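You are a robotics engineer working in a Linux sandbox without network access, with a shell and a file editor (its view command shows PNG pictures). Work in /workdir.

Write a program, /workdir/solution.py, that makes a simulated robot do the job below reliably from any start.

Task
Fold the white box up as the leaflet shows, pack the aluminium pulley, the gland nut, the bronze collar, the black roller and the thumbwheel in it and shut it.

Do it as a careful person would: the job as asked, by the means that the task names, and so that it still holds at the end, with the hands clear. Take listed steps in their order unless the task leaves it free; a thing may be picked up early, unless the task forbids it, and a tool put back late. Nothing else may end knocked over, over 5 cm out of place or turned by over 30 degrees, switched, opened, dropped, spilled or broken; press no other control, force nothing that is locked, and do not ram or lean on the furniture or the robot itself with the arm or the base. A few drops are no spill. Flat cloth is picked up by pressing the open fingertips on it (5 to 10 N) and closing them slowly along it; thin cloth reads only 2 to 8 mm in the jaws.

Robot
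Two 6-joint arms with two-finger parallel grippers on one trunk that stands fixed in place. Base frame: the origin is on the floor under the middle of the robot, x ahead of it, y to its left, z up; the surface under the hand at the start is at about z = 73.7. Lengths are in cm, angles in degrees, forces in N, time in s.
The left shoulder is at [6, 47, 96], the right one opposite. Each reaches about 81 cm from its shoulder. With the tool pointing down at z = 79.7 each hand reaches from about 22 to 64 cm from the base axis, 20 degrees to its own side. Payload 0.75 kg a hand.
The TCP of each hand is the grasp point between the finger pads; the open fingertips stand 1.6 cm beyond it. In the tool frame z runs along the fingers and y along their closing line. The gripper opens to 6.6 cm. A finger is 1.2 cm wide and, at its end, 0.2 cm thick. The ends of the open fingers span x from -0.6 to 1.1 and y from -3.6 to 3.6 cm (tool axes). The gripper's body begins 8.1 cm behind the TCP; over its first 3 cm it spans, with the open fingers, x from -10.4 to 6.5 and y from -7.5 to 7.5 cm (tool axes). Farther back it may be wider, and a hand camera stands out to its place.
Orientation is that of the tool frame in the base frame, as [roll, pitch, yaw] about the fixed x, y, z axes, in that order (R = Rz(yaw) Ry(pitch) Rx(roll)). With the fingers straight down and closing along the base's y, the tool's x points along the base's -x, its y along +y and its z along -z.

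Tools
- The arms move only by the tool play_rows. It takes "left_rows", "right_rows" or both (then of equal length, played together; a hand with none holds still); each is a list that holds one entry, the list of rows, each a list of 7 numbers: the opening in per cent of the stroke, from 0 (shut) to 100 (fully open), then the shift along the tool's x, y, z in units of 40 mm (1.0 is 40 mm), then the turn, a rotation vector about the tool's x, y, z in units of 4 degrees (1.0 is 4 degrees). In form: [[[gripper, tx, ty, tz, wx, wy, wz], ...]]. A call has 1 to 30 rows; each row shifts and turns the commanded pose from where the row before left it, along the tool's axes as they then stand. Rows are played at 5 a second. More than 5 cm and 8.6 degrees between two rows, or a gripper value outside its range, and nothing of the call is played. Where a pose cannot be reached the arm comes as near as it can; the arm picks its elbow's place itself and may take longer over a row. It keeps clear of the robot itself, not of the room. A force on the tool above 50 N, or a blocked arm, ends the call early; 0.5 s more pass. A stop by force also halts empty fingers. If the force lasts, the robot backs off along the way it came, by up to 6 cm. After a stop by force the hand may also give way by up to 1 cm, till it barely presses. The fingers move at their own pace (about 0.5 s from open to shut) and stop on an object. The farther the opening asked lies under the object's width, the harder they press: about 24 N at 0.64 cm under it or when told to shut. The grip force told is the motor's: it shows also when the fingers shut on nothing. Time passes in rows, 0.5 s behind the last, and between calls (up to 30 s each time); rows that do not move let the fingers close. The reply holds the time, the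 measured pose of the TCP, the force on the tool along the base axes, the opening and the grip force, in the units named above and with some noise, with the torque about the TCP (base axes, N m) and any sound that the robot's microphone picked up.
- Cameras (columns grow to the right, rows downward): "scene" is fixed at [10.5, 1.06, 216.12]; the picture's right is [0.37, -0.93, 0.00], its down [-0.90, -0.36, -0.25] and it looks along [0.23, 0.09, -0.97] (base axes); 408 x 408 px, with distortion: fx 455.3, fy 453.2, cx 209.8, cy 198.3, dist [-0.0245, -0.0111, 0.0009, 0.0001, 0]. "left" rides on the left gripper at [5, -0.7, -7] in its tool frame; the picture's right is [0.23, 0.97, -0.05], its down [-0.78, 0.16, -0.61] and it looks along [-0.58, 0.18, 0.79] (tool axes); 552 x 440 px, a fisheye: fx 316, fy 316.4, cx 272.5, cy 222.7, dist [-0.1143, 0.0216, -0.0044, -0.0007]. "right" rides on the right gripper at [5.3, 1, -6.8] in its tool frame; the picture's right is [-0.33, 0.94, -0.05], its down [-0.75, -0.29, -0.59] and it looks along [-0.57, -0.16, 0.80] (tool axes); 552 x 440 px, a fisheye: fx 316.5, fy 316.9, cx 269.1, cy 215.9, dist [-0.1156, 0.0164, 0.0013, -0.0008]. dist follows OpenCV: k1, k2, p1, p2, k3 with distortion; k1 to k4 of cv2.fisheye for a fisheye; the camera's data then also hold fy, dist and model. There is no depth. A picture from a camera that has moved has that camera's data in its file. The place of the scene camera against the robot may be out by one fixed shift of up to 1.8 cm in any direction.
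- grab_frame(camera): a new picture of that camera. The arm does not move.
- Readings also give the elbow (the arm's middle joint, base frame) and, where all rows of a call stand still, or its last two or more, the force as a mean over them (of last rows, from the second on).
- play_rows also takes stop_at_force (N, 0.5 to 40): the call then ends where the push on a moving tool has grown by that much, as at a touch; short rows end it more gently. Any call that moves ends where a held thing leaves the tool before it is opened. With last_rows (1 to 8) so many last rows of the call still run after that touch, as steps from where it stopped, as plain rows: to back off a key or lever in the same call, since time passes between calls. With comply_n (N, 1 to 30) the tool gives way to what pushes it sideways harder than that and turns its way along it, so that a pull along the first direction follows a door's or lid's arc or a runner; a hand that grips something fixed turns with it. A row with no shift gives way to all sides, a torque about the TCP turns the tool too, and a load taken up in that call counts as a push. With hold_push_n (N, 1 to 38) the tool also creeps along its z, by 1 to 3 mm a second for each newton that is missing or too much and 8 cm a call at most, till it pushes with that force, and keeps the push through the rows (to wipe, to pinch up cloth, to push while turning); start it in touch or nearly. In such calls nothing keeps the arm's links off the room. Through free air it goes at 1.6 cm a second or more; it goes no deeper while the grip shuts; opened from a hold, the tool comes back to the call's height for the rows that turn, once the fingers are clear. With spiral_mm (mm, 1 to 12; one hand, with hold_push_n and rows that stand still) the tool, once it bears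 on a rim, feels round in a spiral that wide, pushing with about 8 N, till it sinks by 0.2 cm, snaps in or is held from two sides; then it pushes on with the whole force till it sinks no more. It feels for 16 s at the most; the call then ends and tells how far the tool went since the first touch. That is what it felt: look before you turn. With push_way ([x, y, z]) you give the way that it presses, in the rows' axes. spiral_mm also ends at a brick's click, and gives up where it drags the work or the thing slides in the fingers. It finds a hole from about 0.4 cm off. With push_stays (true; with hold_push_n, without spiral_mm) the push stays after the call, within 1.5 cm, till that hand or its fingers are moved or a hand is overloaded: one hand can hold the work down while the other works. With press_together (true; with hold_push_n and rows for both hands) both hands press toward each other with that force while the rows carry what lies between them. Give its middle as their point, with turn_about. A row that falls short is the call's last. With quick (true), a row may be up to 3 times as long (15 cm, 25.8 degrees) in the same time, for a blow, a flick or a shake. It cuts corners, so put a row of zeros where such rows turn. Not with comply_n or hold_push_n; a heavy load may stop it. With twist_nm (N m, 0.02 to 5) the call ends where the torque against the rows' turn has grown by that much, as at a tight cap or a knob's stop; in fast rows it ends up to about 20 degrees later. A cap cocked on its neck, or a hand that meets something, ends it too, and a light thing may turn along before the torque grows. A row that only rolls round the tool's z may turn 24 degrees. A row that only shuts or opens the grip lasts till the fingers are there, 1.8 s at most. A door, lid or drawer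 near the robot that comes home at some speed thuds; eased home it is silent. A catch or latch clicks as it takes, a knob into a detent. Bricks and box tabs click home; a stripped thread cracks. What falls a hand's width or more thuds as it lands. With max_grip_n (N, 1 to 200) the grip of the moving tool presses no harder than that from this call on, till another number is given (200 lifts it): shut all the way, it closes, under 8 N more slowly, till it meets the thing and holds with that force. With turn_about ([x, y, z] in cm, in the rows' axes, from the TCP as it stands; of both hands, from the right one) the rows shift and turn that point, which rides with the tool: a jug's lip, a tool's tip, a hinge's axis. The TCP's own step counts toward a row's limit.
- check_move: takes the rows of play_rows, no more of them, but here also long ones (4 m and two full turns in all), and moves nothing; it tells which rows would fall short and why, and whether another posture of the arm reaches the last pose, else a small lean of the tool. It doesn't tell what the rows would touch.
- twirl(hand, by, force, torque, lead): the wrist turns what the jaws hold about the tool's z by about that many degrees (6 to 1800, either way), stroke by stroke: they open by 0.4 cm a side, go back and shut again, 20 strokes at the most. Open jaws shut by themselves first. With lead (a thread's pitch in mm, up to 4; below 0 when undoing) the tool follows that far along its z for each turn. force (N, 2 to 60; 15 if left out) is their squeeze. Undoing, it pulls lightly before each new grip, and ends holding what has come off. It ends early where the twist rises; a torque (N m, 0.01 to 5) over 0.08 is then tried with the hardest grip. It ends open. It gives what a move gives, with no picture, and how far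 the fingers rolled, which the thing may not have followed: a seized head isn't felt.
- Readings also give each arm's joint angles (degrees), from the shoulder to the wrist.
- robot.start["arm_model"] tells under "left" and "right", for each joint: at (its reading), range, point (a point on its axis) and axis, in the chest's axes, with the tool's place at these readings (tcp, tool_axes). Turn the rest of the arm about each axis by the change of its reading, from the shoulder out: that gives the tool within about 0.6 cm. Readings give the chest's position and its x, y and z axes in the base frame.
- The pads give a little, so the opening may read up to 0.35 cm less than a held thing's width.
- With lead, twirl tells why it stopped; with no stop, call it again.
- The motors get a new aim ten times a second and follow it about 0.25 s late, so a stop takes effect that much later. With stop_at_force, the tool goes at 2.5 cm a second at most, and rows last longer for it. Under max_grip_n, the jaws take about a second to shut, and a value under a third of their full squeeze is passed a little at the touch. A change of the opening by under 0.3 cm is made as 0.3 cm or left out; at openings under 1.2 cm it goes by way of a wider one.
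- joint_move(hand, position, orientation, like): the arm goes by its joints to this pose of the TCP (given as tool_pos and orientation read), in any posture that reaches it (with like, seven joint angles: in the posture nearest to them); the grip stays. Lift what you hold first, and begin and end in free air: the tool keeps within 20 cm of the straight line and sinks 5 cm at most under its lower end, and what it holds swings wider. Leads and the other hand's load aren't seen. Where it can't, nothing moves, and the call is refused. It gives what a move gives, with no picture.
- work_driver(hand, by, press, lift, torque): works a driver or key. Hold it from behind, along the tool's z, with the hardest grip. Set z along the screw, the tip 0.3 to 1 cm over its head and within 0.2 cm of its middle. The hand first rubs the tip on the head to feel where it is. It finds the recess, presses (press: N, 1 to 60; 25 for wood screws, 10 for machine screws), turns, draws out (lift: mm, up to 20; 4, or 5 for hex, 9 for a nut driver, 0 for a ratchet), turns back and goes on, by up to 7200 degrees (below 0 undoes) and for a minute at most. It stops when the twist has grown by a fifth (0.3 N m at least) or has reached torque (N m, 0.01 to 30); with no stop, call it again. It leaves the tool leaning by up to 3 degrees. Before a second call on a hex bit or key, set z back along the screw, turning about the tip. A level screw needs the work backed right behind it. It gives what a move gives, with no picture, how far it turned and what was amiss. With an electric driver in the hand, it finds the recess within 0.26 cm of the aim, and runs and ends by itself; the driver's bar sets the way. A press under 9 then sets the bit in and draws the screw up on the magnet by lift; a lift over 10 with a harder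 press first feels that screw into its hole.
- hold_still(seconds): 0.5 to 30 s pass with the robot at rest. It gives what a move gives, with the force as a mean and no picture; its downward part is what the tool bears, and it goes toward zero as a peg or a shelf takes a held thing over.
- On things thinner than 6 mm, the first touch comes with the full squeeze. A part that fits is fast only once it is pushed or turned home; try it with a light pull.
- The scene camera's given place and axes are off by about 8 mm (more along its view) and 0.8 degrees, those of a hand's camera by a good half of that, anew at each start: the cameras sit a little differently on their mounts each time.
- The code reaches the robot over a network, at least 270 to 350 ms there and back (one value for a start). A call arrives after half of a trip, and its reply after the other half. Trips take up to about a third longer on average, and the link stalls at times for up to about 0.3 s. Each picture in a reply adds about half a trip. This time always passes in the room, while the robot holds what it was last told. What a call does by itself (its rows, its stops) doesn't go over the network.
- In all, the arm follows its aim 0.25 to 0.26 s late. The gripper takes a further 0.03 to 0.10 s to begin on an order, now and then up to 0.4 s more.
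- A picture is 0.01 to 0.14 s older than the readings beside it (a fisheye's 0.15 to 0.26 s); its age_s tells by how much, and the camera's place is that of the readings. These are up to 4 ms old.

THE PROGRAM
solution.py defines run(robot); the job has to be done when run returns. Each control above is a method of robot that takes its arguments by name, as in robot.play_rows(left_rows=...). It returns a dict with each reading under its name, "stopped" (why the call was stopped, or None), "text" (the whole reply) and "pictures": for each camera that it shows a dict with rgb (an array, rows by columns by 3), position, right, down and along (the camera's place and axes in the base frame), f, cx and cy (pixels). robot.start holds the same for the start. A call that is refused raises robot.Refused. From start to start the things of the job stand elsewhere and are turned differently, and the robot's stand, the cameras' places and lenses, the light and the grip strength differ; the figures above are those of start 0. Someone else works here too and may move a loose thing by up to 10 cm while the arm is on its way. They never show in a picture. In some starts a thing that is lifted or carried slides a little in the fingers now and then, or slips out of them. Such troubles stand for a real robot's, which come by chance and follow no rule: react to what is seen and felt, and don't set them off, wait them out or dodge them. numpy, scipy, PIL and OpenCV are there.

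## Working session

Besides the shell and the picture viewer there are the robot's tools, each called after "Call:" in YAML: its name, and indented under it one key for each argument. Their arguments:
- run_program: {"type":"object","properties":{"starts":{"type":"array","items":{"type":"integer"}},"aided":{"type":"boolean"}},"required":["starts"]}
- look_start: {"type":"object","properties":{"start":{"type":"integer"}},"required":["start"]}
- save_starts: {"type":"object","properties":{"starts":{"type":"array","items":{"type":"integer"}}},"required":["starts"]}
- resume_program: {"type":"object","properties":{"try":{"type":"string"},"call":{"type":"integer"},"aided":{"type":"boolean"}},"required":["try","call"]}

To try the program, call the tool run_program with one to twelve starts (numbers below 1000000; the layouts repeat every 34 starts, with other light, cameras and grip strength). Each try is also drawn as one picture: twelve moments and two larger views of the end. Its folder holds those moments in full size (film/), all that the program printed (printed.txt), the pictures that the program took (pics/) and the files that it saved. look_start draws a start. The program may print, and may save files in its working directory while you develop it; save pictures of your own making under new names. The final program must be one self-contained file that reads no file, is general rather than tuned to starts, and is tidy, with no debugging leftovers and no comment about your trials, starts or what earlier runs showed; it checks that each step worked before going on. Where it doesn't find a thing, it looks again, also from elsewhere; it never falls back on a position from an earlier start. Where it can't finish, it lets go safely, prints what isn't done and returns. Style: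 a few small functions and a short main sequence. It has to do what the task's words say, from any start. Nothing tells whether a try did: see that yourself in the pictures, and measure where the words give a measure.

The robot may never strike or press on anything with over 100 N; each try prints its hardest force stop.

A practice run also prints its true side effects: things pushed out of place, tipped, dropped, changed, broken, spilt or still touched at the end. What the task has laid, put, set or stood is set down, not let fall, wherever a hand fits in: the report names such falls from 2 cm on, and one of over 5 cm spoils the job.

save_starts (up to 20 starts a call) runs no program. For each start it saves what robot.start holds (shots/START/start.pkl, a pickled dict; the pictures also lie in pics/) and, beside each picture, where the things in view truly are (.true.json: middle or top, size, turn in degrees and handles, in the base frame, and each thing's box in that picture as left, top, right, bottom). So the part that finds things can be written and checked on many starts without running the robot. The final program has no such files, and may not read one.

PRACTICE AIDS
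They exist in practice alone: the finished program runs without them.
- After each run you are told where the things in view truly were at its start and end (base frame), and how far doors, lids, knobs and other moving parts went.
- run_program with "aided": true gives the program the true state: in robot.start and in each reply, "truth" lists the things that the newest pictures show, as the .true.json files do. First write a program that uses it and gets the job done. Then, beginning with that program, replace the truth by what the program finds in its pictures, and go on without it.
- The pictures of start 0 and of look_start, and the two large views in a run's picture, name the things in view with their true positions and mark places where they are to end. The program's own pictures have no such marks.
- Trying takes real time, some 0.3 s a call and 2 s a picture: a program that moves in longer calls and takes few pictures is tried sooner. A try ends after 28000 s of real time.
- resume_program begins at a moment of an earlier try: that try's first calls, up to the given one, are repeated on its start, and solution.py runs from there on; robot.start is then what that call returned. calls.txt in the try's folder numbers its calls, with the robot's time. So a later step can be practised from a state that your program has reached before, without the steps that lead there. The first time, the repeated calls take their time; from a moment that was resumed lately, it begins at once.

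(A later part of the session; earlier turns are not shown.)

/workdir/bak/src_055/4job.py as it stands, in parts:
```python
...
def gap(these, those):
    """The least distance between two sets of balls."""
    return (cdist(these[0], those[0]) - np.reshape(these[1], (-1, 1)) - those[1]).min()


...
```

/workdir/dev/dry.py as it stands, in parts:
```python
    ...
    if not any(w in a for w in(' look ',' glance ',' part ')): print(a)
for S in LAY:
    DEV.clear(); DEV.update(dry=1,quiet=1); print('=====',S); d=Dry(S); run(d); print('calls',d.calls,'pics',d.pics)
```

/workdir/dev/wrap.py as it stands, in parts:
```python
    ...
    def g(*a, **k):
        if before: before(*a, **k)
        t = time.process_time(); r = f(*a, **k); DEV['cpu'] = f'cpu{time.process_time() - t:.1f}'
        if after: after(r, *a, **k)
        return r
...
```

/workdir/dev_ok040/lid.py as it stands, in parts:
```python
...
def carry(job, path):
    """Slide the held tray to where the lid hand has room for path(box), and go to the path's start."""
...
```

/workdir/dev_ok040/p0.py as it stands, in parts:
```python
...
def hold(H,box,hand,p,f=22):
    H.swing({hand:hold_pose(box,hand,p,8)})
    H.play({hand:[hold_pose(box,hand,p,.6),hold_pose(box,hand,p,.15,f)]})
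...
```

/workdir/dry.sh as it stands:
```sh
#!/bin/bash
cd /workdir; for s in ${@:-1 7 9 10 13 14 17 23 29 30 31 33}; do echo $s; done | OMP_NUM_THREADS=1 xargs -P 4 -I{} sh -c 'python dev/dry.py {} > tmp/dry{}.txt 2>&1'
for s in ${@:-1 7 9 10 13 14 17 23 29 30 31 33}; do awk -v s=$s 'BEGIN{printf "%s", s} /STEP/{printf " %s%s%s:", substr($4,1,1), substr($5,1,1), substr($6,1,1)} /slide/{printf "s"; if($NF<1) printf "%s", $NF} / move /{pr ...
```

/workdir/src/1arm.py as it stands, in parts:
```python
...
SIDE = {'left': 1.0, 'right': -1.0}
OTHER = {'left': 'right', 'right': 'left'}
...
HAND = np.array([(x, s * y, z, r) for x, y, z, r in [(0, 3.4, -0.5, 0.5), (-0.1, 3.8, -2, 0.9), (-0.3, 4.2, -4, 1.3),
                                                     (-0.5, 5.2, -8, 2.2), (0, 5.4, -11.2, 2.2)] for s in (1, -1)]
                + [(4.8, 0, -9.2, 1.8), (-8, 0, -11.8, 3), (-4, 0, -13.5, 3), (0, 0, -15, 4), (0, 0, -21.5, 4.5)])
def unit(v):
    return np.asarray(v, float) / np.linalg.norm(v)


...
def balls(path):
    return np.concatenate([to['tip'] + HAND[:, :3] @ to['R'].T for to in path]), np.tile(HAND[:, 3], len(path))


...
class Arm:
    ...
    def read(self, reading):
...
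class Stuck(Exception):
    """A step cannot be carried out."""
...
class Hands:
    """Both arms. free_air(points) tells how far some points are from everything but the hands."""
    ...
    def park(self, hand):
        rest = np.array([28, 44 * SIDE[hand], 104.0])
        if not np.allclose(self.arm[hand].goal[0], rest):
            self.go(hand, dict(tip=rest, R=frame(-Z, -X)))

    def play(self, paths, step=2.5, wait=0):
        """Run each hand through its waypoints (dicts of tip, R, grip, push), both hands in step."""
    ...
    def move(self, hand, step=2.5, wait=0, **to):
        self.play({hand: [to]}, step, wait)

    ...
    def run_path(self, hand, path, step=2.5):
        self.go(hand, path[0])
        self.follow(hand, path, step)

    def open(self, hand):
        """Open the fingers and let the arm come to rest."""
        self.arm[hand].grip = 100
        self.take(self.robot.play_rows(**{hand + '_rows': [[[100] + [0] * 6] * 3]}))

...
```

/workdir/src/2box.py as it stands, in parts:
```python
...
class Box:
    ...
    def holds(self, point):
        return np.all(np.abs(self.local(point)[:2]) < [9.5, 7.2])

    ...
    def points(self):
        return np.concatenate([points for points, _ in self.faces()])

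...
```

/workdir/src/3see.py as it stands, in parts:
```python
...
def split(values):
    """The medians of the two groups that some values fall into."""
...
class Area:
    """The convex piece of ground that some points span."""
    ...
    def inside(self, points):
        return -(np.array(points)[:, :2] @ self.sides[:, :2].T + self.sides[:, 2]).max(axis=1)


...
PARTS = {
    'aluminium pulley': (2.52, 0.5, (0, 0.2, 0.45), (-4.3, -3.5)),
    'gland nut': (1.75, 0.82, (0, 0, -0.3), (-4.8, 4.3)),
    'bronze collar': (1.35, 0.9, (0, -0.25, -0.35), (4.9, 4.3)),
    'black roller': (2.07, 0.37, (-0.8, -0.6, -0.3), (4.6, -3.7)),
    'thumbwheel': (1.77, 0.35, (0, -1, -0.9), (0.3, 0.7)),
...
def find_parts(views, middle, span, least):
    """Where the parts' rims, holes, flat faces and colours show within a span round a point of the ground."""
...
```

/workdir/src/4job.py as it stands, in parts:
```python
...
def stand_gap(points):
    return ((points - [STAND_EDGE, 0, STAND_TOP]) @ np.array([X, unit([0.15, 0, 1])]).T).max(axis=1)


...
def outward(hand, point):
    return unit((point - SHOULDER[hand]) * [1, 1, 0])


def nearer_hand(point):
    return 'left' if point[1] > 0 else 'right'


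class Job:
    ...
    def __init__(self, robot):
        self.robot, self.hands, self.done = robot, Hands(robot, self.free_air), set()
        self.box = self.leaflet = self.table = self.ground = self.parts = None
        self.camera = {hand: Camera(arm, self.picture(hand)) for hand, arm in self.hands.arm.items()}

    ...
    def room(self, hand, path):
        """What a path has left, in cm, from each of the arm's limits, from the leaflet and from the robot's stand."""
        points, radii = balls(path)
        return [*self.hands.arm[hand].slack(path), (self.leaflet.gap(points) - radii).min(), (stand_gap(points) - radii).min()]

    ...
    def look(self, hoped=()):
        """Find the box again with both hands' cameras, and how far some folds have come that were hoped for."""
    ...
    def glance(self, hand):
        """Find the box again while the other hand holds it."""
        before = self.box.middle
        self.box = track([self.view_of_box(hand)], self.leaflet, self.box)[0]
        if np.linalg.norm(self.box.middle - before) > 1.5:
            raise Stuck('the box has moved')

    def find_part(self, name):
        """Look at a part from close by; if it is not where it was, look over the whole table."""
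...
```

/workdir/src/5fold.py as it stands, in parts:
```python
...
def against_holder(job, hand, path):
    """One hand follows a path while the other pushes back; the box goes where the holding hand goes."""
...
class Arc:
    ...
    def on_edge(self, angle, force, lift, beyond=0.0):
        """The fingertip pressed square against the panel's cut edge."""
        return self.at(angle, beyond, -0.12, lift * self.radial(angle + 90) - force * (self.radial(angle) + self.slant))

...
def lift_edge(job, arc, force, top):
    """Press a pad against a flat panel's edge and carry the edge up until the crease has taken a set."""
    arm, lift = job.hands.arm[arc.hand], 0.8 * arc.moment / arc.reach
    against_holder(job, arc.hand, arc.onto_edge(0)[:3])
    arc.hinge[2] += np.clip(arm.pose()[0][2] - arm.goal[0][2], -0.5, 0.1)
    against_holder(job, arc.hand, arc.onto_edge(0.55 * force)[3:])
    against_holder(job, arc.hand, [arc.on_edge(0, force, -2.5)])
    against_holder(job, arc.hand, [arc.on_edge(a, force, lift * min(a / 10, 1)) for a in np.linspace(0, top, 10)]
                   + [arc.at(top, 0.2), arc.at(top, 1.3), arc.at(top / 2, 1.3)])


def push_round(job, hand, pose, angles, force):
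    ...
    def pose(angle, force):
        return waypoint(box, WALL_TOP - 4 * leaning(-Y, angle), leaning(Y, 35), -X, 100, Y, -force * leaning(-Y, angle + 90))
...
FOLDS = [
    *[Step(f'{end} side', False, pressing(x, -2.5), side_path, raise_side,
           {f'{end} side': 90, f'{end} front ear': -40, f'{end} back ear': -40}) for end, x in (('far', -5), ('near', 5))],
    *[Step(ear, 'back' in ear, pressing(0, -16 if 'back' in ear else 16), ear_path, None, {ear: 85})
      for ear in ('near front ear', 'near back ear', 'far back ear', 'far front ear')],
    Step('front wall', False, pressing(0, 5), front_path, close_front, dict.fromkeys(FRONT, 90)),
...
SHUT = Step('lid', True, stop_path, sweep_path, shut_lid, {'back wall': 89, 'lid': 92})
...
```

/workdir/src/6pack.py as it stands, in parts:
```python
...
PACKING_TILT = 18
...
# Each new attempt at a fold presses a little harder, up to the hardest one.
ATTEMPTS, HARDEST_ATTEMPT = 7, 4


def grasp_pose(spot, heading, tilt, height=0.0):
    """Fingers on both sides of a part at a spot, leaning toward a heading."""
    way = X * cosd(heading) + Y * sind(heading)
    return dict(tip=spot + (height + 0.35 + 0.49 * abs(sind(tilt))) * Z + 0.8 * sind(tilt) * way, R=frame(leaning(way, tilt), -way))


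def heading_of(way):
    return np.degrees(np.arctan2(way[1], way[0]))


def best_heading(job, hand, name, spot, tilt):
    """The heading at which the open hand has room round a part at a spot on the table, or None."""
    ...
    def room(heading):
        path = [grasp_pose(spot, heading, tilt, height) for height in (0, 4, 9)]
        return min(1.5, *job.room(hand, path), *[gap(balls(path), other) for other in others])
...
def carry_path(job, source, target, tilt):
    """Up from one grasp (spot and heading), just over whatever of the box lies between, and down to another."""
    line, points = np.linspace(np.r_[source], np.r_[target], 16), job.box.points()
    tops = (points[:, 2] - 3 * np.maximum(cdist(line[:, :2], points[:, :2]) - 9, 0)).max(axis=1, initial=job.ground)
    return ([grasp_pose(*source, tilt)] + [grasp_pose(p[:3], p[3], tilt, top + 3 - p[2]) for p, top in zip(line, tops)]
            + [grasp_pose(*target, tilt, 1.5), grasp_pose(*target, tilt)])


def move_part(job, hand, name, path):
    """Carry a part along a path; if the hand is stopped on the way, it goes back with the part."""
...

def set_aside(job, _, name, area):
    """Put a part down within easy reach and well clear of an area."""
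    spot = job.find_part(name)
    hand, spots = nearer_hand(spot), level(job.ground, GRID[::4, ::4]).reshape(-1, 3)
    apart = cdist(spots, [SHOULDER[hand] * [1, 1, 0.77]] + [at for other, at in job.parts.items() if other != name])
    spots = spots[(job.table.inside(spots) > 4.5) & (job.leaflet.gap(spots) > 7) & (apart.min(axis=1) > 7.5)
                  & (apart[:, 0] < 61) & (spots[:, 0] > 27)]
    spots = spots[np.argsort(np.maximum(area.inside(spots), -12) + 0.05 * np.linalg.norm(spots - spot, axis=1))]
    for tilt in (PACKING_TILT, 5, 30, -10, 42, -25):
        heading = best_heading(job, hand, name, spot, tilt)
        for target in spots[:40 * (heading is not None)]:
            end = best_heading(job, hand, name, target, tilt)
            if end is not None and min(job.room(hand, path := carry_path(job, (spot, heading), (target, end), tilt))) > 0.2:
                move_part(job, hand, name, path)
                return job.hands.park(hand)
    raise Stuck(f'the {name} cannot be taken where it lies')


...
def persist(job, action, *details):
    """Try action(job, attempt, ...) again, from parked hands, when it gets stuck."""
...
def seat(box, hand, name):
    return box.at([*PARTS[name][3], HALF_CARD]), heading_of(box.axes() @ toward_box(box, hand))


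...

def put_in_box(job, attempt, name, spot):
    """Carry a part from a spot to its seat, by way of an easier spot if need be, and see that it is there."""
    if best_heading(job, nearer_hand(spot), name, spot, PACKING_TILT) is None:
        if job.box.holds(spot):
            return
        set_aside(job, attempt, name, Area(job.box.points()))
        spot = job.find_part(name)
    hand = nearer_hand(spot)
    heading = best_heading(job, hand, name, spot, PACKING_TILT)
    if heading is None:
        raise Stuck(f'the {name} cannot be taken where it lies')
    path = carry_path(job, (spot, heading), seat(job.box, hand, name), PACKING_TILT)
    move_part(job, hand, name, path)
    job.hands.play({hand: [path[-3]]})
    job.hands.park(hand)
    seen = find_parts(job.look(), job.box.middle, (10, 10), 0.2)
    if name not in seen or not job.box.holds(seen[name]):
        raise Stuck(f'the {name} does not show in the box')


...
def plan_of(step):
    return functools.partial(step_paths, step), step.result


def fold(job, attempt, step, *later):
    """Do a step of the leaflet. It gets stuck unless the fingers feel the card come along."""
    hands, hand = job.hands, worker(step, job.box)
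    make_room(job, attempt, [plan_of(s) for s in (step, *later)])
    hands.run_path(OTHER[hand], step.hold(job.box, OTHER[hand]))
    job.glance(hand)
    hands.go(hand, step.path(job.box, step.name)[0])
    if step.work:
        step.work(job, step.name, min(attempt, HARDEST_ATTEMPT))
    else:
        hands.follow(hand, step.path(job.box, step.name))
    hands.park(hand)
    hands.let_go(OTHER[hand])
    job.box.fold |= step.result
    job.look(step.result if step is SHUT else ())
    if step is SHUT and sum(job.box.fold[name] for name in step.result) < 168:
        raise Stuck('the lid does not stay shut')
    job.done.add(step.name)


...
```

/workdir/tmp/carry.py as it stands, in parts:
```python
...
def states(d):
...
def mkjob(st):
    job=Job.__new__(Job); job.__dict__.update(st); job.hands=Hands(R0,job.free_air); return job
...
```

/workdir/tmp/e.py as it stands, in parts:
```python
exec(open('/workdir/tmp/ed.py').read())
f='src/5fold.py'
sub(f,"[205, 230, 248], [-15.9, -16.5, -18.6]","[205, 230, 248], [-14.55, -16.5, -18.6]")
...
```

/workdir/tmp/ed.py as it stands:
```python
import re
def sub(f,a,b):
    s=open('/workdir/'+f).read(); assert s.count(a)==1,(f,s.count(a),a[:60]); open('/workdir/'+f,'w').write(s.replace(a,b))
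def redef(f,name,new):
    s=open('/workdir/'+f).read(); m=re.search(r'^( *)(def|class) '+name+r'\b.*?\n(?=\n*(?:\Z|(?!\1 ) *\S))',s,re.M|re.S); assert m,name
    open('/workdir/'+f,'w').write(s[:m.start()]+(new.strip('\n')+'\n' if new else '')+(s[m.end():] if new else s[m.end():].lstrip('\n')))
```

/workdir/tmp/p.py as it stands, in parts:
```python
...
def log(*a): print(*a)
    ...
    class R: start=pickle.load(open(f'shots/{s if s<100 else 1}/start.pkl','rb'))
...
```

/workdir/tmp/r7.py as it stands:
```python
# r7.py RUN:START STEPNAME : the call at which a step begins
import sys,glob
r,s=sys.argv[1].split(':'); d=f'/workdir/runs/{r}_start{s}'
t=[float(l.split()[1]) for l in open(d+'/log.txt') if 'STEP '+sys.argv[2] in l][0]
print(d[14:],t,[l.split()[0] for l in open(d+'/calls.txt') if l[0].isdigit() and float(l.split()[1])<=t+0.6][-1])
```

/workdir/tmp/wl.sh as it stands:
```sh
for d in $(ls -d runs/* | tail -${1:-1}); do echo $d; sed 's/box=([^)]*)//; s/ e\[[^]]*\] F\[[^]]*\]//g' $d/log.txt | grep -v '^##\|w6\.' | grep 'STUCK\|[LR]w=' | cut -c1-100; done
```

```bash
cd /workdir; for s in 113_start201; do sed 's/box=([^)]*)//' runs/$s/log.txt | awk '/STEP front wall/{n++} n==1&&/glance/{k=7} n==1&&k>0{print;k--}' | grep -v '\[[-0-9. ]* 1[0-9]\.[0-9]\]' | cut -c1-150; done; echo; for s in 113_start197 113_start194 101_start184; do sed 's/box=([^)]*)//' runs/$s/log.txt | awk '/STEP front wall/{n++} /STEP back wall/{n++} n==1&&/glance/{k=8} n==1&&k>0{print;k--}' | grep -v '\[[-0-9. ]* 1[0-9]\.[0-9]\]' | cut -c1-150; done; grep '###\|STUCK' runs/113_start201/log.txt | head -12
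```

```text
## 978 glance p72 box[35.9 1.1 182.7] F=0 T=0 I=0 cpu0.1 
983 l[-0.0 -16.5 1.0] e[-0.03 0.29 0.02] F[-3 3 8] w6.5  
985 l[-0.1 -15.7 1.0] e[-0.14 -0.03 -0.00] F[-7 16 4] w6.6  
986 l[-0.4 -15.3 1.1] e[-0.33 -0.46 0.04] F[-5 19 4] w6.6 r[-0.1 4.4 0.4] e[0.02 0.15 -0.01] F[-0 -14 27] w3.3  
991 l[0.1 -16.4 4.1] e[0.15 -0.02 0.06] F[1 -1 3] w6.6 r[-1.0 4.0 0.4] e[-0.95 0.79 -0.05] F[-7 -4 24] w3.3  
993 l[0.0 -14.8 2.3] e[0.03 -0.17 0.15] F[-5 3 3] w6.6  
## 1063 glance p75 box[35.0 -1.5 183.6] F=0 T=0 I=0 cpu0.1 
1068 l[0.2 -16.5 1.0] e[0.21 0.24 0.01] F[-0 2 13] w6.5  
1070 l[-0.1 -15.8 1.0] e[-0.10 0.02 -0.02] F[-8 18 8] w6.6  
1071 l[-0.3 -15.4 1.0] e[-0.27 -0.40 -0.00] F[-7 23 4] w6.6 r[-0.1 4.4 0.4] e[-0.04 0.13 -0.03] F[-2 -16 26] w3.3  
1076 l[0.1 -16.4 3.9] e[0.13 -0.02 -0.14] F[1 -2 4] w6.6 r[-0.8 3.8 0.3] e[-0.85 0.91 -0.07] F[-0 3 24] w3.3  
1078 l[0.1 -15.1 2.0] e[0.04 0.15 -0.17] F[-5 5 4] w6.6  
## 1172 glance p80 box[35.0 -4.1 179.6] F=-2 T=0 I=7 cpu0.1 
1177 l[-0.0 -16.5 1.0] e[-0.04 0.20 0.03] F[-2 3 9] w6.6  
1179 l[-0.2 -15.9 1.0] e[-0.19 0.12 -0.04] F[-7 19 6] w6.6  
1181 l[-1.1 -14.9 1.0] e[-1.12 -0.88 -0.00] F[-4 19 2] w6.6 r[-0.2 4.4 0.3] e[-0.22 0.07 -0.09] F[1 -12 27] w3.3  
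1185 l[0.2 -16.5 4.0] e[0.20 0.06 -0.06] F[1 -1 4] w6.6 r[-0.8 4.2 0.3] e[-0.84 0.58 -0.10] F[-3 -1 23] w3.3  
1187 l[-0.0 -14.9 2.3] e[-0.03 0.02 0.16] F[-5 5 4] w6.6  
## 1282 glance p85 box[35.2 -6.6 180.9] F=-2 T=-0 I=5 cpu0.1 
1286 l[-0.0 -16.4 1.0] e[-0.02 0.13 0.03] F[-2 0 12] w6.6  
1288 l[0.0 -15.8 1.0] e[0.05 0.07 -0.03] F[-8 21 9] w6.6 r[-0.4 4.5 0.3] e[-0.25 -0.00 -0.07] F[-1 -11 28] w3.3  
1290  
1294 l[-0.1 -16.4 4.0] e[-0.15 0.01 -0.08] F[0 -2 3] w6.6 r[-1.0 3.9 0.2] e[-0.92 0.81 -0.09] F[-1 4 24] w3.3  
1296 l[0.0 -14.7 2.3] e[0.02 -0.21 0.15] F[-4 4 4] w6.6  
## 1365 glance p88 box[34.2 -8.8 182.6] F=-4 T=-0 I=13 cpu0.1 
1370 l[0.1 -16.6 1.0] e[0.09 0.34 -0.01] F[-2 5 9] w6.5  
1372 l[-0.2 -15.8 1.0] e[-0.17 0.03 -0.04] F[-7 22 5] w6.6  
1373 l[-0.5 -15.4 1.0] e[-0.51 -0.40 -0.01] F[-5 25 4] w6.6  
1378 l[0.1 -16.3 4.2] e[0.12 -0.09 0.12] F[0 -2 3] w6.6 r[-0.9 3.7 0.2] e[-1.02 0.84 -0.12] F[-1 5 25] w3.3  
1380 l[0.1 -14.8 2.2] e[0.09 -0.12 0.06] F[-5 5 4] w6.6  
## 1500 glance p94 box[35.5 -9.1 182.8] F=-4 T=-1 I=11 cpu0.1 
1505 l[0.0 -16.5 1.0] e[0.03 0.23 -0.03] F[-1 1 10] w6.5  
1507 l[-0.4 -15.8 1.0] e[-0.43 0.05 -0.00] F[-6 19 8] w6.6  
1509 l[-0.6 -15.5 1.0] e[-0.56 -0.32 0.04] F[-3 21 5] w6.6  
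1514 l[0.2 -16.2 4.0] e[0.26 -0.19 -0.00] F[1 -1 3] w6.5 r[-1.0 3.6 0.2] e[-1.05 0.80 -0.10] F[-1 5 26] w3.3  
1516 l[0.1 -14.9 2.2] e[0.12 -0.06 0.08] F[-5 6 3] w6.5  
## 1609 glance p99 box[35.6 -8.8 185.0] F=0 T=-9 I=11 cpu0.1 
1614 l[-0.1 -16.3 1.0] e[-0.10 0.04 -0.01] F[-1 0 10] w6.6  
1615 l[-0.2 -15.8 1.0] e[-0.21 0.01 -0.02] F[-6 18 6] w6.6  
1617 l[-0.2 -15.5 1.0] e[-0.22 -0.30 0.03] F[3 13 2] w6.6  
1622 l[0.1 -16.2 4.2] e[0.14 -0.20 0.16] F[0 -2 4] w6.6 r[-1.0 3.7 0.2] e[-0.99 0.80 -0.12] F[-2 4 24] w3.3  
1623 l[0.1 -14.7 2.2] e[0.09 -0.19 0.09] F[-5 6 4] w6.6  

## 624 glance p54 box[36.4 1.1 183.3] F=0 T=0 I=0 cpu0.1 
628 l[-0.0 -16.5 1.0] e[-0.06 0.26 0.01] F[-3 4 12] w6.6  
630 l[-0.1 -15.8 1.0] e[-0.10 0.01 0.03] F[-9 16 7] w6.6  
631  
636 l[0.0 -16.3 4.1] e[0.04 -0.09 0.01] F[2 -2 4] w6.6  
638 l[0.0 -15.0 2.1] e[0.03 0.03 -0.00] F[-6 5 4] w6.6  
639 l[0.0 -13.7 5.0] e[0.02 0.02 0.11] F[-3 4 -8] w6.6  
## 622 glance p53 box[37.8 -3.3 0.8] F=0 T=0 I=0 cpu0.1 
627 r[-0.2 -16.4 1.0] e[-0.22 -0.17 0.04] F[-5 -2 10] w6.5  
629 r[-0.2 -15.7 1.1] e[-0.19 0.01 0.03] F[-10 -16 6] w6.6  
630  
635 r[0.2 -16.4 4.2] e[0.18 0.05 0.11] F[2 1 4] w6.6  
637 r[0.1 -14.9 2.1] e[0.07 0.04 -0.03] F[-6 -5 4] w6.6  
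639 r[0.2 -13.6 5.1] e[0.23 0.08 0.15] F[2 -2 -7] w6.6  
## 609 glance p53 box[38.6 2.9 184.5] F=0 T=0 I=0 cpu0.1 
614 l[-0.1 -16.3 0.9] e[-0.14 0.04 -0.06] F[-0 1 9] w6.6  
615 l[-0.1 -15.6 1.0] e[-0.10 -0.12 0.01] F[-9 15 7] w6.6  
617  
621 l[0.0 -16.3 4.0] e[0.05 -0.08 0.06] F[1 -2 4] w6.6  
623 l[0.1 -14.9 2.2] e[0.12 0.01 0.11] F[-6 4 3] w6.6  
625 l[0.4 -13.6 5.0] e[0.36 -0.05 0.12] F[-0 3 -7] w6.6  
### 117 STEP far side
   STUCK the far side has not come up
   STUCK the far side has not come up
   STUCK the far side has not come up
### 589 STEP near side
### 684 STEP near front ear
### 738 STEP near back ear
### 790 STEP far back ear
### 887 STEP far front ear
### 968 STEP front wall
   STUCK the front wall has not come up
   STUCK the front wall has not come up
```

```bash
cd /workdir; sed 's/box=([^)]*)//' runs/113_start201/log.txt | awk '/STEP far side/{n++} /STEP near front/{n++} n==1&&/ look /{print} n==1&&/glance/{k=6} n==1&&k>0{print;k--}' | grep -v '\[[-0-9. ]* 1[0-9]\.[0-9]\]' | cut -c1-130; python - <<'E'
exec(open('/workdir/tmp/p.py').read())
import pickle
def load(p):
    f=open(p,'rb'); R=[]
    while True:
        try: R.append(pickle.load(f))
        except EOFError: return R
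for d in sorted(glob.glob('runs/113_*')):
    L=open(d+'/log.txt').read().split('\n'); R=load(d+'/rec.pkl')
    S=[(float(l.split()[1]),l.split('STEP ')[1]) for l in L if ' STEP ' in l]+[(1e9,'')]
    o=[]
    for (a,n),(b,_) in zip(S,S[1:]):
        if n in('far side','near side','front wall','back wall'):
            F=[np.linalg.norm(r[h]['F']) if 'F' in r[h] else None for r in R if a<r['t']<=b for h in SIDE if r[h]['push'][2]<-32.9 and r[h]['pose'][0][2]<76.5]
            o.append(f"{n} {np.median(F):.0f}/{max(F):.0f}" if F and F[0] is not None else str(list(R[0]['left'])))
    print(d[-3:],*o)
E
```

```text
## 218 look p29 box[42.5 -8.3 197.9] Ls=0 cpu0.2 
## 248 look p31 box[42.3 -8.6 197.7] Ls=0 cpu0.2 
## 278 look p33 box[37.5 0.2 189.1] Ls=0 cpu0.2 
## 288 glance p34 box[37.7 0.4 189.1] Ls=0 cpu0.1 
293 l[12.8 -2.7 0.9] e[0.23 0.13 0.07] F[-13 10 8] w6.5  
295 l[12.0 -2.5 0.9] e[-0.05 -0.12 -0.01] F[16 -3 -6] w6.6  
296 l[11.5 -2.3 0.9] e[-0.54 -0.39 -0.02] F[25 -4 -4] w6.6 r[-5.0 -2.8 0.4] e[0.23 0.03 -0.03] F[-10 -1 23] w3.2  
300 l[13.0 -2.6 3.3] e[0.08 -0.01 0.03] F[-13 9 2] w6.6 r[-3.7 -1.9 0.4] e[1.93 -0.75 -0.06] F[3 -2 23] w3.3  
## 339 look p36 box[35.8 -2.0 187.6] Ls=4 cpu2.7 
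## 351 glance p37 box[35.8 -1.9 188.0] Ls=4 cpu0.1 
356 l[12.9 -2.5 0.9] e[0.30 -0.02 0.07] F[-9 7 6] w6.6  
358 l[12.1 -2.6 1.0] e[0.04 0.01 0.07] F[16 -1 -5] w6.6  
360 l[11.6 -2.3 0.9] e[-0.48 -0.38 0.05] F[22 -3 -6] w6.6 r[-4.9 -2.8 0.4] e[0.15 -0.01 -0.03] F[-13 -3 25] w3.2  
364 l[13.0 -2.5 3.5] e[0.08 -0.11 0.24] F[-13 8 2] w6.6 r[-4.6 -2.6 0.4] e[0.56 -0.10 -0.06] F[4 2 25] w3.3  
## 402 look p39 box[32.8 -3.4 188.4] Ls=16 cpu2.4 
## 431 look p41 box[36.0 -0.8 188.1] Ls=16 cpu0.2 
## 441 glance p42 box[36.1 -0.8 187.6] Ls=16 cpu0.1 
447 l[12.8 -2.7 0.9] e[0.20 0.11 0.07] F[-3 1 7] w6.5  
448 l[11.8 -2.5 1.1] e[-0.24 -0.17 0.24] F[21 -6 -4] w6.6  
450 l[9.4 -0.7 1.6] e[-2.41 -2.23 0.70] F[4 5 2] w6.6 r[-4.6 -2.7 0.4] e[0.56 -0.10 -0.03] F[-10 -0 24] w3.2  
454 l[13.0 -2.6 3.3] e[0.06 -0.01 -0.02] F[-14 9 2] w6.6 r[-4.8 -2.8 0.4] e[0.81 -0.16 -0.07] F[-0 -1 21] w3.2  
## 492 look p44 box[34.2 -2.6 187.2] Ls=34 cpu3.2 
## 522 look p46 box[36.1 -0.8 187.6] Ls=34 cpu0.2 
## 532 glance p47 box[36.1 -0.7 187.6] Ls=34 cpu0.1 
537 l[12.8 -2.6 0.9] e[0.23 0.08 0.09] F[-13 9 8] w6.5  
539 l[8.8 -0.9 0.9] e[-3.07 -2.12 0.01] F[15 -7 -3] w6.6 r[-4.5 -2.5 0.4] e[0.60 -0.18 -0.07] F[-6 2 22] w3.2  
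540 l[7.8 -0.4 1.0] e[-3.96 -2.73 0.08] F[-7 13 9] w6.6 r[-4.4 -2.4 0.4] e[1.21 -0.44 -0.07] F[-9 -2 24] w3.3  
545 l[13.0 -2.6 3.5] e[0.03 0.02 0.18] F[-14 9 4] w6.6 r[-5.2 -2.9 0.4] e[0.96 -0.26 -0.06] F[2 0 22] w3.2  
## 589 look p49 box[36.6 -0.9 188.5] Ls=90 cpu0.2 
## 617 look p51 box[43.0 -2.1 179.9] Rs=0 Rfe=0 Rbe=0 cpu0.2 
## 627 glance p52 box[43.0 -2.0 179.9] Rs=0 Rfe=0 Rbe=0 cpu0.1 
632 l[-12.8 -2.8 0.3] e[-0.18 0.28 -0.39] F[2 -1 4] w6.6  
634 l[-11.9 -2.8 0.2] e[0.21 0.23 -0.14] F[-12 8 4] w6.6  
635  
640 l[-12.9 -2.4 2.8] e[0.03 -0.16 0.05] F[1 -1 3] w6.6 r[4.9 -3.0 0.5] e[-0.08 0.26 0.02] F[-4 -4 26] w3.3  
## 684 look p54 box[43.7 -1.6 179.1] Rs=90 Rfe=-40 Rbe=-40 cpu0.2 
193 far side 29/32 near side 29/34 front wall 26/35 back wall 29/37
194 far side 31/35 near side 28/29 front wall 28/33 back wall 31/35
195 far side 29/35 near side 28/31 front wall 28/33 back wall 30/33
196 far side 30/40 near side 29/31 front wall 28/34 back wall 30/33
197 far side 30/33 near side 31/37 front wall 28/34 back wall 31/35
199 far side 30/33 near side 30/32 front wall 29/42 back wall 33/36
200 far side 28/31 near side 30/33 front wall 27/33 back wall 31/34
201 far side 24/31 near side 27/29 front wall 26/33
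204 far side 31/35 near side 29/33 front wall 31/38 back wall 30/35
205 far side 32/36 near side 30/34 front wall 28/34 back wall 29/31
206 far side 28/34 near side 28/33 front wall 26/34 back wall 28/33
207 far side 29/33 near side 29/31 front wall 24/31 back wall 29/32
```

```bash
cd /workdir; cat > tmp/runon.py <<'E'
import sys,glob,pickle,numpy as np
def load(p):
    f=open(p,'rb'); R=[]
    while True:
        try: R.append(pickle.load(f))
        except EOFError: return R
out={}
for run in sys.argv[1:]:
  for d in sorted(glob.glob(f'/workdir/runs/{run}_*')):
    L=open(d+'/log.txt').read().split('\n'); R=load(d+'/rec.pkl')
    S=[(float(l.split()[1]),l.split('STEP ')[1]) for l in L if ' STEP ' in l]
    for a,b in zip(R,R[1:]):
        for h in('left','right'):
            p,q=a[h]['push'],b[h]['push']
            if abs(p[2]+2.5)<.01 and abs(q[2]+2.5)<.01 and abs(np.linalg.norm(p[:2])/np.linalg.norm(q[:2])-.55)<.01:
                n=[s for t,s in S if t<=a['t']][-1]; u=q[:2]/np.linalg.norm(q[:2])
                out.setdefault(n,[]).append(((b[h]['pose'][0]-a[h]['pose'][0])[:2]@u,(b[h]['pose'][0]-b[h]['goal'][0])[:2]@u,d[-3:]))
for n,v in out.items():
    print(n,len(v),'step',np.round(np.percentile([x[0] for x in v],[5,50,85]),2),' '.join(f'{x[2]}:{x[0]:.2f}/{x[1]:.2f}' for x in sorted(v)[-12:]))
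E
python tmp/runon.py 063 064 066 101 113; grep -H STUCK runs/{063,064,066,101,113}_*/log.txt | grep -v 'start\(179\|181\|183\|193\|200\|201\)' | sed 's/runs.//; s/.log.txt: *STUCK//' | cut -c1-90
```

```text
far side 63 step [0.   0.03 0.04] 189:0.04/0.09 204:0.04/0.09 184:0.04/0.09 207:0.04/-0.02 145:0.05/-0.00 190:0.05/0.18 151:0.11/0.68 129:0.13/0.13 201:0.42/4.29 201:0.55/0.53 201:0.55/0.59 201:2.41/2.68
near side 64 step [0.   0.03 0.05] 146:0.05/0.11 137:0.05/0.17 128:0.05/0.14 182:0.06/0.12 190:0.06/0.22 159:0.07/0.09 154:0.09/0.16 129:0.11/0.22 201:0.11/0.29 152:0.74/0.11 145:0.77/0.13 199:0.77/0.19
front wall 65 step [-0.    0.03  0.06] 143:0.05/0.12 127:0.05/0.30 139:0.06/0.27 156:0.06/0.25 201:0.08/0.16 129:0.12/0.01 201:0.24/0.28 201:0.32/0.29 201:0.41/0.38 201:0.42/0.38 201:0.43/0.44 201:0.99/0.89
back wall 56 step [-0.    0.04  0.26] 199:0.21/-0.30 148:0.24/-0.03 149:0.25/-0.15 127:0.26/0.00 150:0.30/-0.11 185:0.34/0.08 138:0.35/-0.18 146:0.37/-0.16 204:0.39/-0.02 197:0.48/0.14 189:0.52/-0.11 128:0.72/0.07
063_start125 stopped in row 6 (left hand): the force on the tool passed its limit at 50 N 
063_start127 the near side has not come up
063_start127 the tabs of the inner wall have not clicked home
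063_start130 the left arm finds no way to [20.4 27.8 83.6]
063_start130 the left arm finds no way to [20.5 27.8 83.6]
063_start130 the left arm finds no way to [20.3 27.8 83.6]
063_start130 the left arm finds no way to [20.5 27.8 83.6]
063_start130 the left arm finds no way to [20.5 27.8 83.6]
063_start131 the tabs of the inner wall have not clicked home
063_start131 stopped in row 7 (left hand): the arm was blocked; the commanded pose is now 
063_start133 the right hand holds nothing
064_start136 the tabs of the inner wall have not clicked home
064_start136 the tabs of the inner wall have not clicked home
064_start137 the tabs of the inner wall have not clicked home
064_start139 the tabs of the inner wall have not clicked home
064_start144 the tabs of the inner wall have not clicked home
064_start144 the tabs of the inner wall have not clicked home
064_start145 the tabs of the inner wall have not clicked home
064_start145 stopped in row 4 (left hand): the force on the tool passed its limit at 50 N 
064_start159 the near side has not come up
064_start164 the tabs of the inner wall have not clicked home
064_start164 the tabs of the inner wall have not clicked home
066_start146 the bronze collar is not to be seen
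066_start149 the tabs of the inner wall have not clicked home
066_start151 the far side has not come up
066_start151 the near side has not come up
066_start157 the tabs of the inner wall have not clicked home
101_start188 stopped in row 1 (left hand): the force on the tool passed its limit at 50 N 
101_start188 the lid does not stay shut
101_start188 the lid does not stay shut
101_start188 the left hand cannot reach [42.4 -3.7 84.2]
101_start188 the left hand cannot reach [41.  -4.7 86.5]
101_start188 the left hand cannot reach [39.9 -5.9 86.3]
101_start188 stopped in row 1 (left hand): the force on the tool passed its limit at 50 N 
113_start195 the near side has not come up
```

```bash
cd /workdir; cat > tmp/k1.py <<'E'
exec(open('/workdir/tmp/carry.py').read())
l=[l for l in states('runs/113_start193') if l['kind']=='part' and float(l['t'])>360][0]; job=mkjob(l['state']); name=l['name']; spot=job.parts[name]
print(spot, heading_of(outward('left',spot)))
for tilt in (18,5,30,-10,42,-25):
    h=best_heading(job,'left',name,spot,tilt)
    if h is None: print(tilt,None); continue
    to=grasp_pose(spot,h,tilt); P,r=balls([to]); g=stand_gap(P)-r
    print(tilt,round(h),np.round(g.min(),1),HAND[g.argmin()],np.round(P[g.argmin()],1),np.round(job.room('left',[to]),1))
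f=open('runs/113_start193/rec.pkl','rb')
while True:
    r=pickle.load(f)
    if r['t']>740: break
    if r['t']>364 and r['left']['w']<5 and r['left']['pose'][0][2]<78 and r['left']['pose'][0][0]<25:
        tip,R=r['left']['pose']; P,q=balls([dict(tip=tip,R=R)]); print(round(r['t']),np.round(tip,1),round(heading_of(-R[:,0])),np.round((stand_gap(P)-q).min(),1),end=' | ')
E
python tmp/k1.py; grep -l 'STEP' runs/*start{125,159}/log.txt | head -3; grep 'move gland' runs/063_start125/log.txt runs/064_start159/log.txt
```

```text
[22.8  31.15 73.39] -43.3333648447507
18 -133 0.2 [-0.5 -5.2 -8.   2.2] [20.2 36.  81.7] [35.3 35.4 12.5  7.3 32.9  5.2  7.6 46.1 37.7  0.2]
5 None
30 -133 1.2 [-0.5 -5.2 -8.   2.2] [21.2 37.  81.2] [33.9 37.6 11.2  8.1 30.9  7.8  3.8 46.1 37.   1.2]
-10 32 0.4 [ 4.8  0.  -9.2  1.8] [20.  29.4 83.7] [34.9 33.9 12.7  7.6 37.1  4.4 31.1 46.1 37.8  0.4]
42 -133 1.8 [-0.1 -3.8 -2.   0.9] [20.5 34.3 75.6] [31.8 39.3  9.5  9.2 30.4 10.5  1.6 46.1 36.1  1.8]
-25 -43 1.8 [-0.5 -5.2 -8.   2.2] [21.8 25.  81. ] [27.1 31.7 10.1 11.8 42.5 10.9 42.8 46.1 32.4  1.8]
374 [22.6 31.  77.4] -133 0.2 | 394 [22.6 31.2 76.9] -133 0.2 | 414 [22.6 31.1 77.9] -133 0.1 | 433 [22.6 31.1 78. ] -133 0.1 | 473 [22.6 31.2 77.6] -133 0.2 | 492 [22.5 31.1 77.8] -133 0.1 | 527 [22.6 31.1 77.6] -133 0.2 | 547 [22.6 31.1 77.6] -133 0.2 | 566 [22.5 31.2 77.6] -134 0.1 | 586 [22.6 31.  76.8] -133 0.2 | 605 [22.7 31.1 77.6] -133 0.3 | 625 [22.6 31.  77.5] -133 0.2 | 644 [22.6 31.  77.9] -133 0.2 | 679 [22.5 31.1 77.4] -133 0.2 | 698 [22.5 31.1 77.7] -134 0.1 | 718 [22.8 30.9 73.8] -133 0.4 | runs/063_start125/log.txt
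runs/076_start125/log.txt
runs/084_start125/log.txt
runs/063_start125/log.txt:## 392 move gland nut left [22 31 74] [44 54 74] tilt 30
runs/063_start125/log.txt:## 1162 move gland nut left [44 54 74] [29 6 74] tilt 18
runs/064_start159/log.txt:## 480 move gland nut left [22 31 74] [44 54 74] tilt 30
runs/064_start159/log.txt:## 1219 move gland nut left [44 54 74] [29 5 74] tilt 18
```

```bash
cd /workdir/tmp && cat > e1.py <<'E'
from ed import *
P='src/6pack.py'
sub(P,'''def set_aside(job, _, name, area):
    """Put a part down within easy reach and well clear of an area."""''','''def set_aside(job, attempt, name, area):
    """Put a part down within easy reach, well clear of an area and with a free way to the box.

    Each attempt begins with another tilt of the fingers.
    """''')
sub(P,'''    spots = spots[(job.table.inside(spots) > 4.5) & (job.leaflet.gap(spots) > 7) & (apart.min(axis=1) > 7.5)
                  & (apart[:, 0] < 61) & (spots[:, 0] > 27)]''','''    passage = np.min([job.leaflet.gap(points + 10 * Z) for points in np.linspace(spots, job.box.middle, 12)], axis=0)
    spots = spots[(job.table.inside(spots) > 4.5) & (job.leaflet.gap(spots) > 7) & (passage > 8) & (apart.min(axis=1) > 7.5)
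                  & (apart[:, 0] < 61) & (spots[:, 0] > 27)]''')
sub(P,'for tilt in (PACKING_TILT, 5, 30, -10, 42, -25):','for tilt in np.roll([PACKING_TILT, 5, 30, -10, 42, -25], -attempt):')
redef(P,'put_in_box','''
def way_to_seat(job, name, spot):
    """The path that carries a part from a spot to its seat, or None where the hand has no room for it."""
    hand = nearer_hand(spot)
    heading = best_heading(job, hand, name, spot, PACKING_TILT)
    if heading is None:
        return None
    path = carry_path(job, (spot, heading), seat(job.box, hand, name), PACKING_TILT)
    return path if min(job.room(hand, path)) > 0 else None


def put_in_box(job, attempt, name, spot):
    """Carry a part from a spot to its seat, by way of an easier spot if need be, and see that it is there."""
    path = way_to_seat(job, name, spot)
    if job.box.holds(spot) and not path:
        return
    if not job.box.holds(spot) and (attempt > 2 or not path):
        set_aside(job, attempt, name, Area(job.box.points()))
        spot = job.find_part(name)
        if not (path := way_to_seat(job, name, spot)):
            raise Stuck(f'the {name} cannot be taken where it lies')
    hand = nearer_hand(spot)
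    move_part(job, hand, name, path)
    job.hands.play({hand: [path[-3]]})
    job.hands.park(hand)
    seen = find_parts(job.look(), job.box.middle, (10, 10), 0.2)
    if name not in seen or not job.box.holds(seen[name]):
        raise Stuck(f'the {name} does not show in the box')
''')
sub(P,'''    hands.run_path(OTHER[hand], step.hold(job.box, OTHER[hand]))
    job.glance(hand)''','''    hold_box(job, OTHER[hand], step)
    job.glance(hand)''')
sub(P,'''def fold(job, attempt, step, *later):''','''def hold_box(job, hand, step):
    """Hold the box for a step. Once it has slipped, it is pressed down more firmly."""
    arm = job.hands.arm[hand]
    job.hands.run_path(hand, step.hold(job.box, hand))
    if job.slippery:
        job.hands.move(hand, push=arm.push * FIRM_HOLD / np.clip(arm.force[2], 0.6 * FIRM_HOLD, FIRM_HOLD))


def fold(job, attempt, step, *later):''')
sub(P,'''ATTEMPTS, HARDEST_ATTEMPT = 7, 4
''','''ATTEMPTS, HARDEST_ATTEMPT = 7, 4
FIRM_HOLD = 37
''')
sub('src/4job.py','self.robot, self.hands, self.done = robot, Hands(robot, self.free_air), set()','self.robot, self.hands, self.done, self.slippery = robot, Hands(robot, self.free_air), set(), False')
sub('src/5fold.py','''    against_holder(job, arc.hand, [arc.on_edge(0, force, -2.5)])
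''','''    against_holder(job, arc.hand, [arc.on_edge(0, force, -2.5)])
    if (arm.pose()[0] - arm.goal[0]) @ unit(arm.push) > 0.35 and not job.slippery:
        job.slippery = True
        raise Stuck('the box slips under the hand that holds it')
''')
E
python e1.py; cd ..; python tmp/r7.py 113:201 'far side'; python tmp/r7.py 113:200 ROLLER; time ./dry.sh $(seq 100 133)
```

```text
113_start201 117.0 75
113_start200 1272.0 590
100 fs:mmms ns:s nfe: nbe: fbe:s ffe:s fw: bw:s fw: nw:s f: P:m N:m C:m R:m T:m l:s 1169
101 fs:mm ns:mms nfe: nbe: fbe:s ffe:s fw: bw:s fw: nw: f: P:m N:mm C:m R:m T:m l: 1150
102 fs:s ns:s nfe: nbe: fbe:ms ffe:s fw: bw:s fw: nw:s f: P:m N:m C:m R:m T:m l: 1103
103 fs:m ns:ms nfe: nbe: fbe:s ffe:s fw: bw:s fw: nw: f: P:m N:m C:m R:m T:m l: 1079
104 fs:ms ns:mms nfe: nbe: fbe:s ffe:s fw: bw:s fw: nw: f:s P:m N:m C:m R:m T:m l:s 1171
105 fs:mms ns:s nfe: nbe: fbe:s ffe:s fw: bw:s fw: nw: f:s P:m N:m C:m R:m T:m l:s 1153
106 fs:ms ns:s nfe: nbe: fbe:ms ffe:s fw: bw:ms fw: nw: f: P:m N:m C:m R:m T:m l: 1129
107 fs:mss ns:ms nfe: nbe: fbe:s ffe:s fw: bw:s fw: nw: f: P:m N:m C:m R:m T:m l:s 1151
108 fs:mmmms ns:s nfe: nbe: fbe:s ffe:s fw: bw:s fw: nw:s f:ss0.8 P:m N:m C:m R:m T:m l:s 1243
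109 fs:ms ns:s nfe: nbe:s fbe:s ffe:s fw: bw:mms fw: nw: f:s P:m N:m C:m R:m T:m l:s 1199
110 fs:mmms ns:s nfe: nbe: fbe:s ffe:s fw: bw:s fw: nw:s f: P:m N:m C:m R:m T:m l:s 1169
111 fs:ms ns:s nfe:s nbe:ms fbe:s ffe:s fw: bw:s fw: nw: f: P:m N:m C:m R:m T:m l:s 1172
112 fs:mms ns:s nfe: nbe: fbe:s ffe:s fw: bw:s fw: nw: f: P:m N:m C:m R:m T:m l:s 1129
113 fs:ms ns:s nfe: nbe: fbe:s ffe:ms fw: bw:s fw: nw: f: P:m N:m C:m R:mm T:m l: 1130
114 fs:s ns:ms nfe: nbe: fbe:s ffe:s fw: bw:ms fw: nw: f:s P:m N:m C:m R:m T:m l:s 1145
115 fs:ms ns:s nfe:s nbe:ms fbe:s ffe:s fw: bw:ms fw: nw: f:s P:m N:m C:m R:mm T:m l:s 1242
116 fs:s ns:s nfe: nbe: fbe:ms ffe:ms fw: bw:s fw: nw:s f:s0.5 P:m N:m C:m R:m T:mm l:s 1187
117 fs: ns:s nfe: nbe: fbe:s ffe:s fw: bw:ms fw: nw: f:s P:m N:m C:m R:m T:m l:s 1111
118 fs:ms ns:ms nfe: nbe:s fbe:ms ffe:s fw: bw:s fw: nw: f:s P:m N:m C:m R:mm T:m l:s 1207
119 fs:m ns:mmms nfe: nbe: fbe:s ffe:s fw: bw:s fw: nw: f: P:m N:m C:m R:m T:m l: 1122
120 fs:mms ns:s nfe: nbe: fbe:s ffe:s fw: bw:s fw: nw: f:s P:m N:m C:m R:m T:m l:s 1157
121 fs:mms ns:s nfe: nbe: fbe:s ffe:s fw: bw:ms fw: nw: f:s P:m N:m C:m R:m T:m l:s 1175
122 fs:ms ns:s nfe: nbe: fbe:s ffe:s fw:m bw:s fw: nw: f: P:m N:m C:m R:m T:m l: 1098
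123 fs:ms ns:s nfe: nbe: fbe:s ffe:s fw: bw:s fw: nw:s f:s0.3 P:m N:m C:m R:m T:m l:s 1165
124 fs:mms ns:s nfe: nbe:ms fbe:s ffe:s fw: bw:s fw: nw: f:s P:m N:m C:m R:m T:m l:s 1196
125 fs:ms ns:s nfe:s nbe:ms fbe:s ffe:s fw: bw:s fw: nw: f: P:m N:m C:m R:m T:m l: 1160
126 fs:mms ns:s nfe: nbe: fbe:s ffe:s fw: bw:s fw: nw:s f:s0.2 P:m N:m C:m( the bronze collar cannot be taken where it lies)m( the bronze collar cannot be taken where it lies)m( the bronze collar cannot be taken where it lies)m( the bronze collar cannot be taken where it lies)m( the bronze collar cannot be taken where it lies)m( the bronze collar cannot be taken where it lies)m( the bronze collar cannot be taken where it lies) 1273
127 fs:mms ns:ms nfe: nbe: fbe:s ffe:s fw: bw:s fw: nw: f: P:m N:m C:m R:m T:m l:s 1151
128 fs:mmms ns:s nfe: nbe: fbe:s ffe:s fw: bw:s fw: nw:s f: P:m N:m C:m R:m T:m l:s 1174
129 fs:mms ns:ms nfe: nbe: fbe:s ffe:s fw: bw:s fw: nw:s f:ss P:m N:m C:m R:m T:m l: 1198
130 fs:mms ns:s nfe: nbe:s fbe:s ffe:s fw: bw:mms fw:s nw: f:ss P:m N:m C:m R:m T:m l: 1239
131 fs:ms ns:ms nfe: nbe:s fbe:s ffe:s fw: bw:s fw: nw: f:s P:m N:m C:m R:m T:m l: 1157
132 fs:ms ns:s nfe: nbe:mmsmm fbe:s ffe:s fw: bw:s fw:ss nw:s f:ss P:m N:m C:m R:mm T:m l: 1330
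133 fs:mmms ns:s nfe: nbe: fbe:ms ffe:s fw: bw:s fw: nw:s f:s P:m N:m C:m R:m T:m l:s 1211
real	3m37.117s
user	6m53.815s
sys	0m8.015s
```

```bash
cd /workdir; sed "s/^for S in LAY:/def show(r,job,name,spot):\n    if r is None and not DEV.get('shown'):\n        DEV['shown']=1; hand=nearer_hand(spot); h=best_heading(job,hand,name,spot,18); path=carry_path(job,(spot,h),seat(job.box,hand,name),18); print('ROOM',hand,np.round(spot),np.round(job.box.place(),2),job.leaflet.foot); [print('ROOM',np.round(to['tip']),np.round(job.room(hand,[to]),1)) for to in path[-8:]]\nwrap(G,'way_to_seat',None,show)\nfor S in LAY:/" dev/dry.py > tmp/dry2.py; python tmp/dry2.py 126 | grep ROOM
```

```text
ROOM right [ 50. -34.  74.] [36.66  0.98 -0.01] [71.   11.   74.37]
ROOM [45. -8. 83.] [ 9.6 31.7  7.9 15.2 40.2  9.8 36.  46.1 24.4 18.3]
ROOM [44. -5. 83.] [ 8.  31.2  7.1 13.9 40.1 10.5 35.3 46.1 24.8 17.8]
ROOM [43. -2. 83.] [ 6.3 30.7  6.3 12.3 39.9 11.3 34.6 46.1 25.2 17.3]
ROOM [43.  0. 83.] [ 4.5 30.3  5.3 10.4 39.8 12.3 33.9 46.1 25.7 16.9]
ROOM [42.  3. 83.] [ 2.6 29.8  4.1  8.1 39.7 13.5 33.3 46.1 26.1 16.5]
ROOM [42.  5. 88.] [-0.1 29.4  2.8  3.4 39.7 11.4 33.2 46.1 28.7 16.2]
ROOM [42.  5. 77.] [ 1.1 29.4  1.3  5.9 39.4 13.2 32.3 46.1 23.7 16.2]
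ROOM [42.  5. 75.] [ 1.1 29.4  1.   5.9 39.4 12.8 32.3 46.1 23.  16.2]
```

```bash
cd /workdir/tmp && cat > e1.py <<'E'
from ed import *
P='src/6pack.py'
sub(P,'''    return path if min(job.room(hand, path)) > 0 else None''','''    points, radii = balls(path)
    return path if np.all(job.leaflet.gap(points) > radii) else None''')
sub(P,'or None where the hand has no room for it."""','or None if it is hemmed in or the leaflet is in the way."""')
E
python e1.py; cd ..; ./dry.sh 126 132 200 193; cat > dev/y14.py <<'E'
def experiment(job):
    job.slippery = False
    S = FOLDS + [SHUT]
    for i in range(len(FOLDS)):
        if S[i].name not in job.done: persist(job, fold, *S[i:])
    persist(job, make_room, [(packing_paths, {}), plan_of(SHUT)])
    for name in PARTS:
        if name not in job.done: persist(job, pack, name)
    persist(job, fold, SHUT)
E
python mky.py dev/y14.py 'far side' 113:201
```

```text
126 fs:mms ns:s nfe: nbe: fbe:s ffe:s fw: bw:s fw: nw:s f:s0.2 P:m N:m C:m R:m T:m l:s 1182
132 fs:ms ns:s nfe: nbe:mmsmm fbe:s ffe:s fw: bw:s fw:ss nw:s f:ss P:m N:m C:m R:mm T:m l: 1330
200 fs:ms ns:s nfe: nbe:s0.8 fbe:s ffe:s fw: bw:s fw:s nw:s f:ss P:m N:m C:m R:m T:m l: 1199
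193 fs:ms ns:s nfe:s nbe:s fbe:ms ffe:s fw: bw:s fw: nw: f: P:m N:m C:m R:m T:m l: 1162
```

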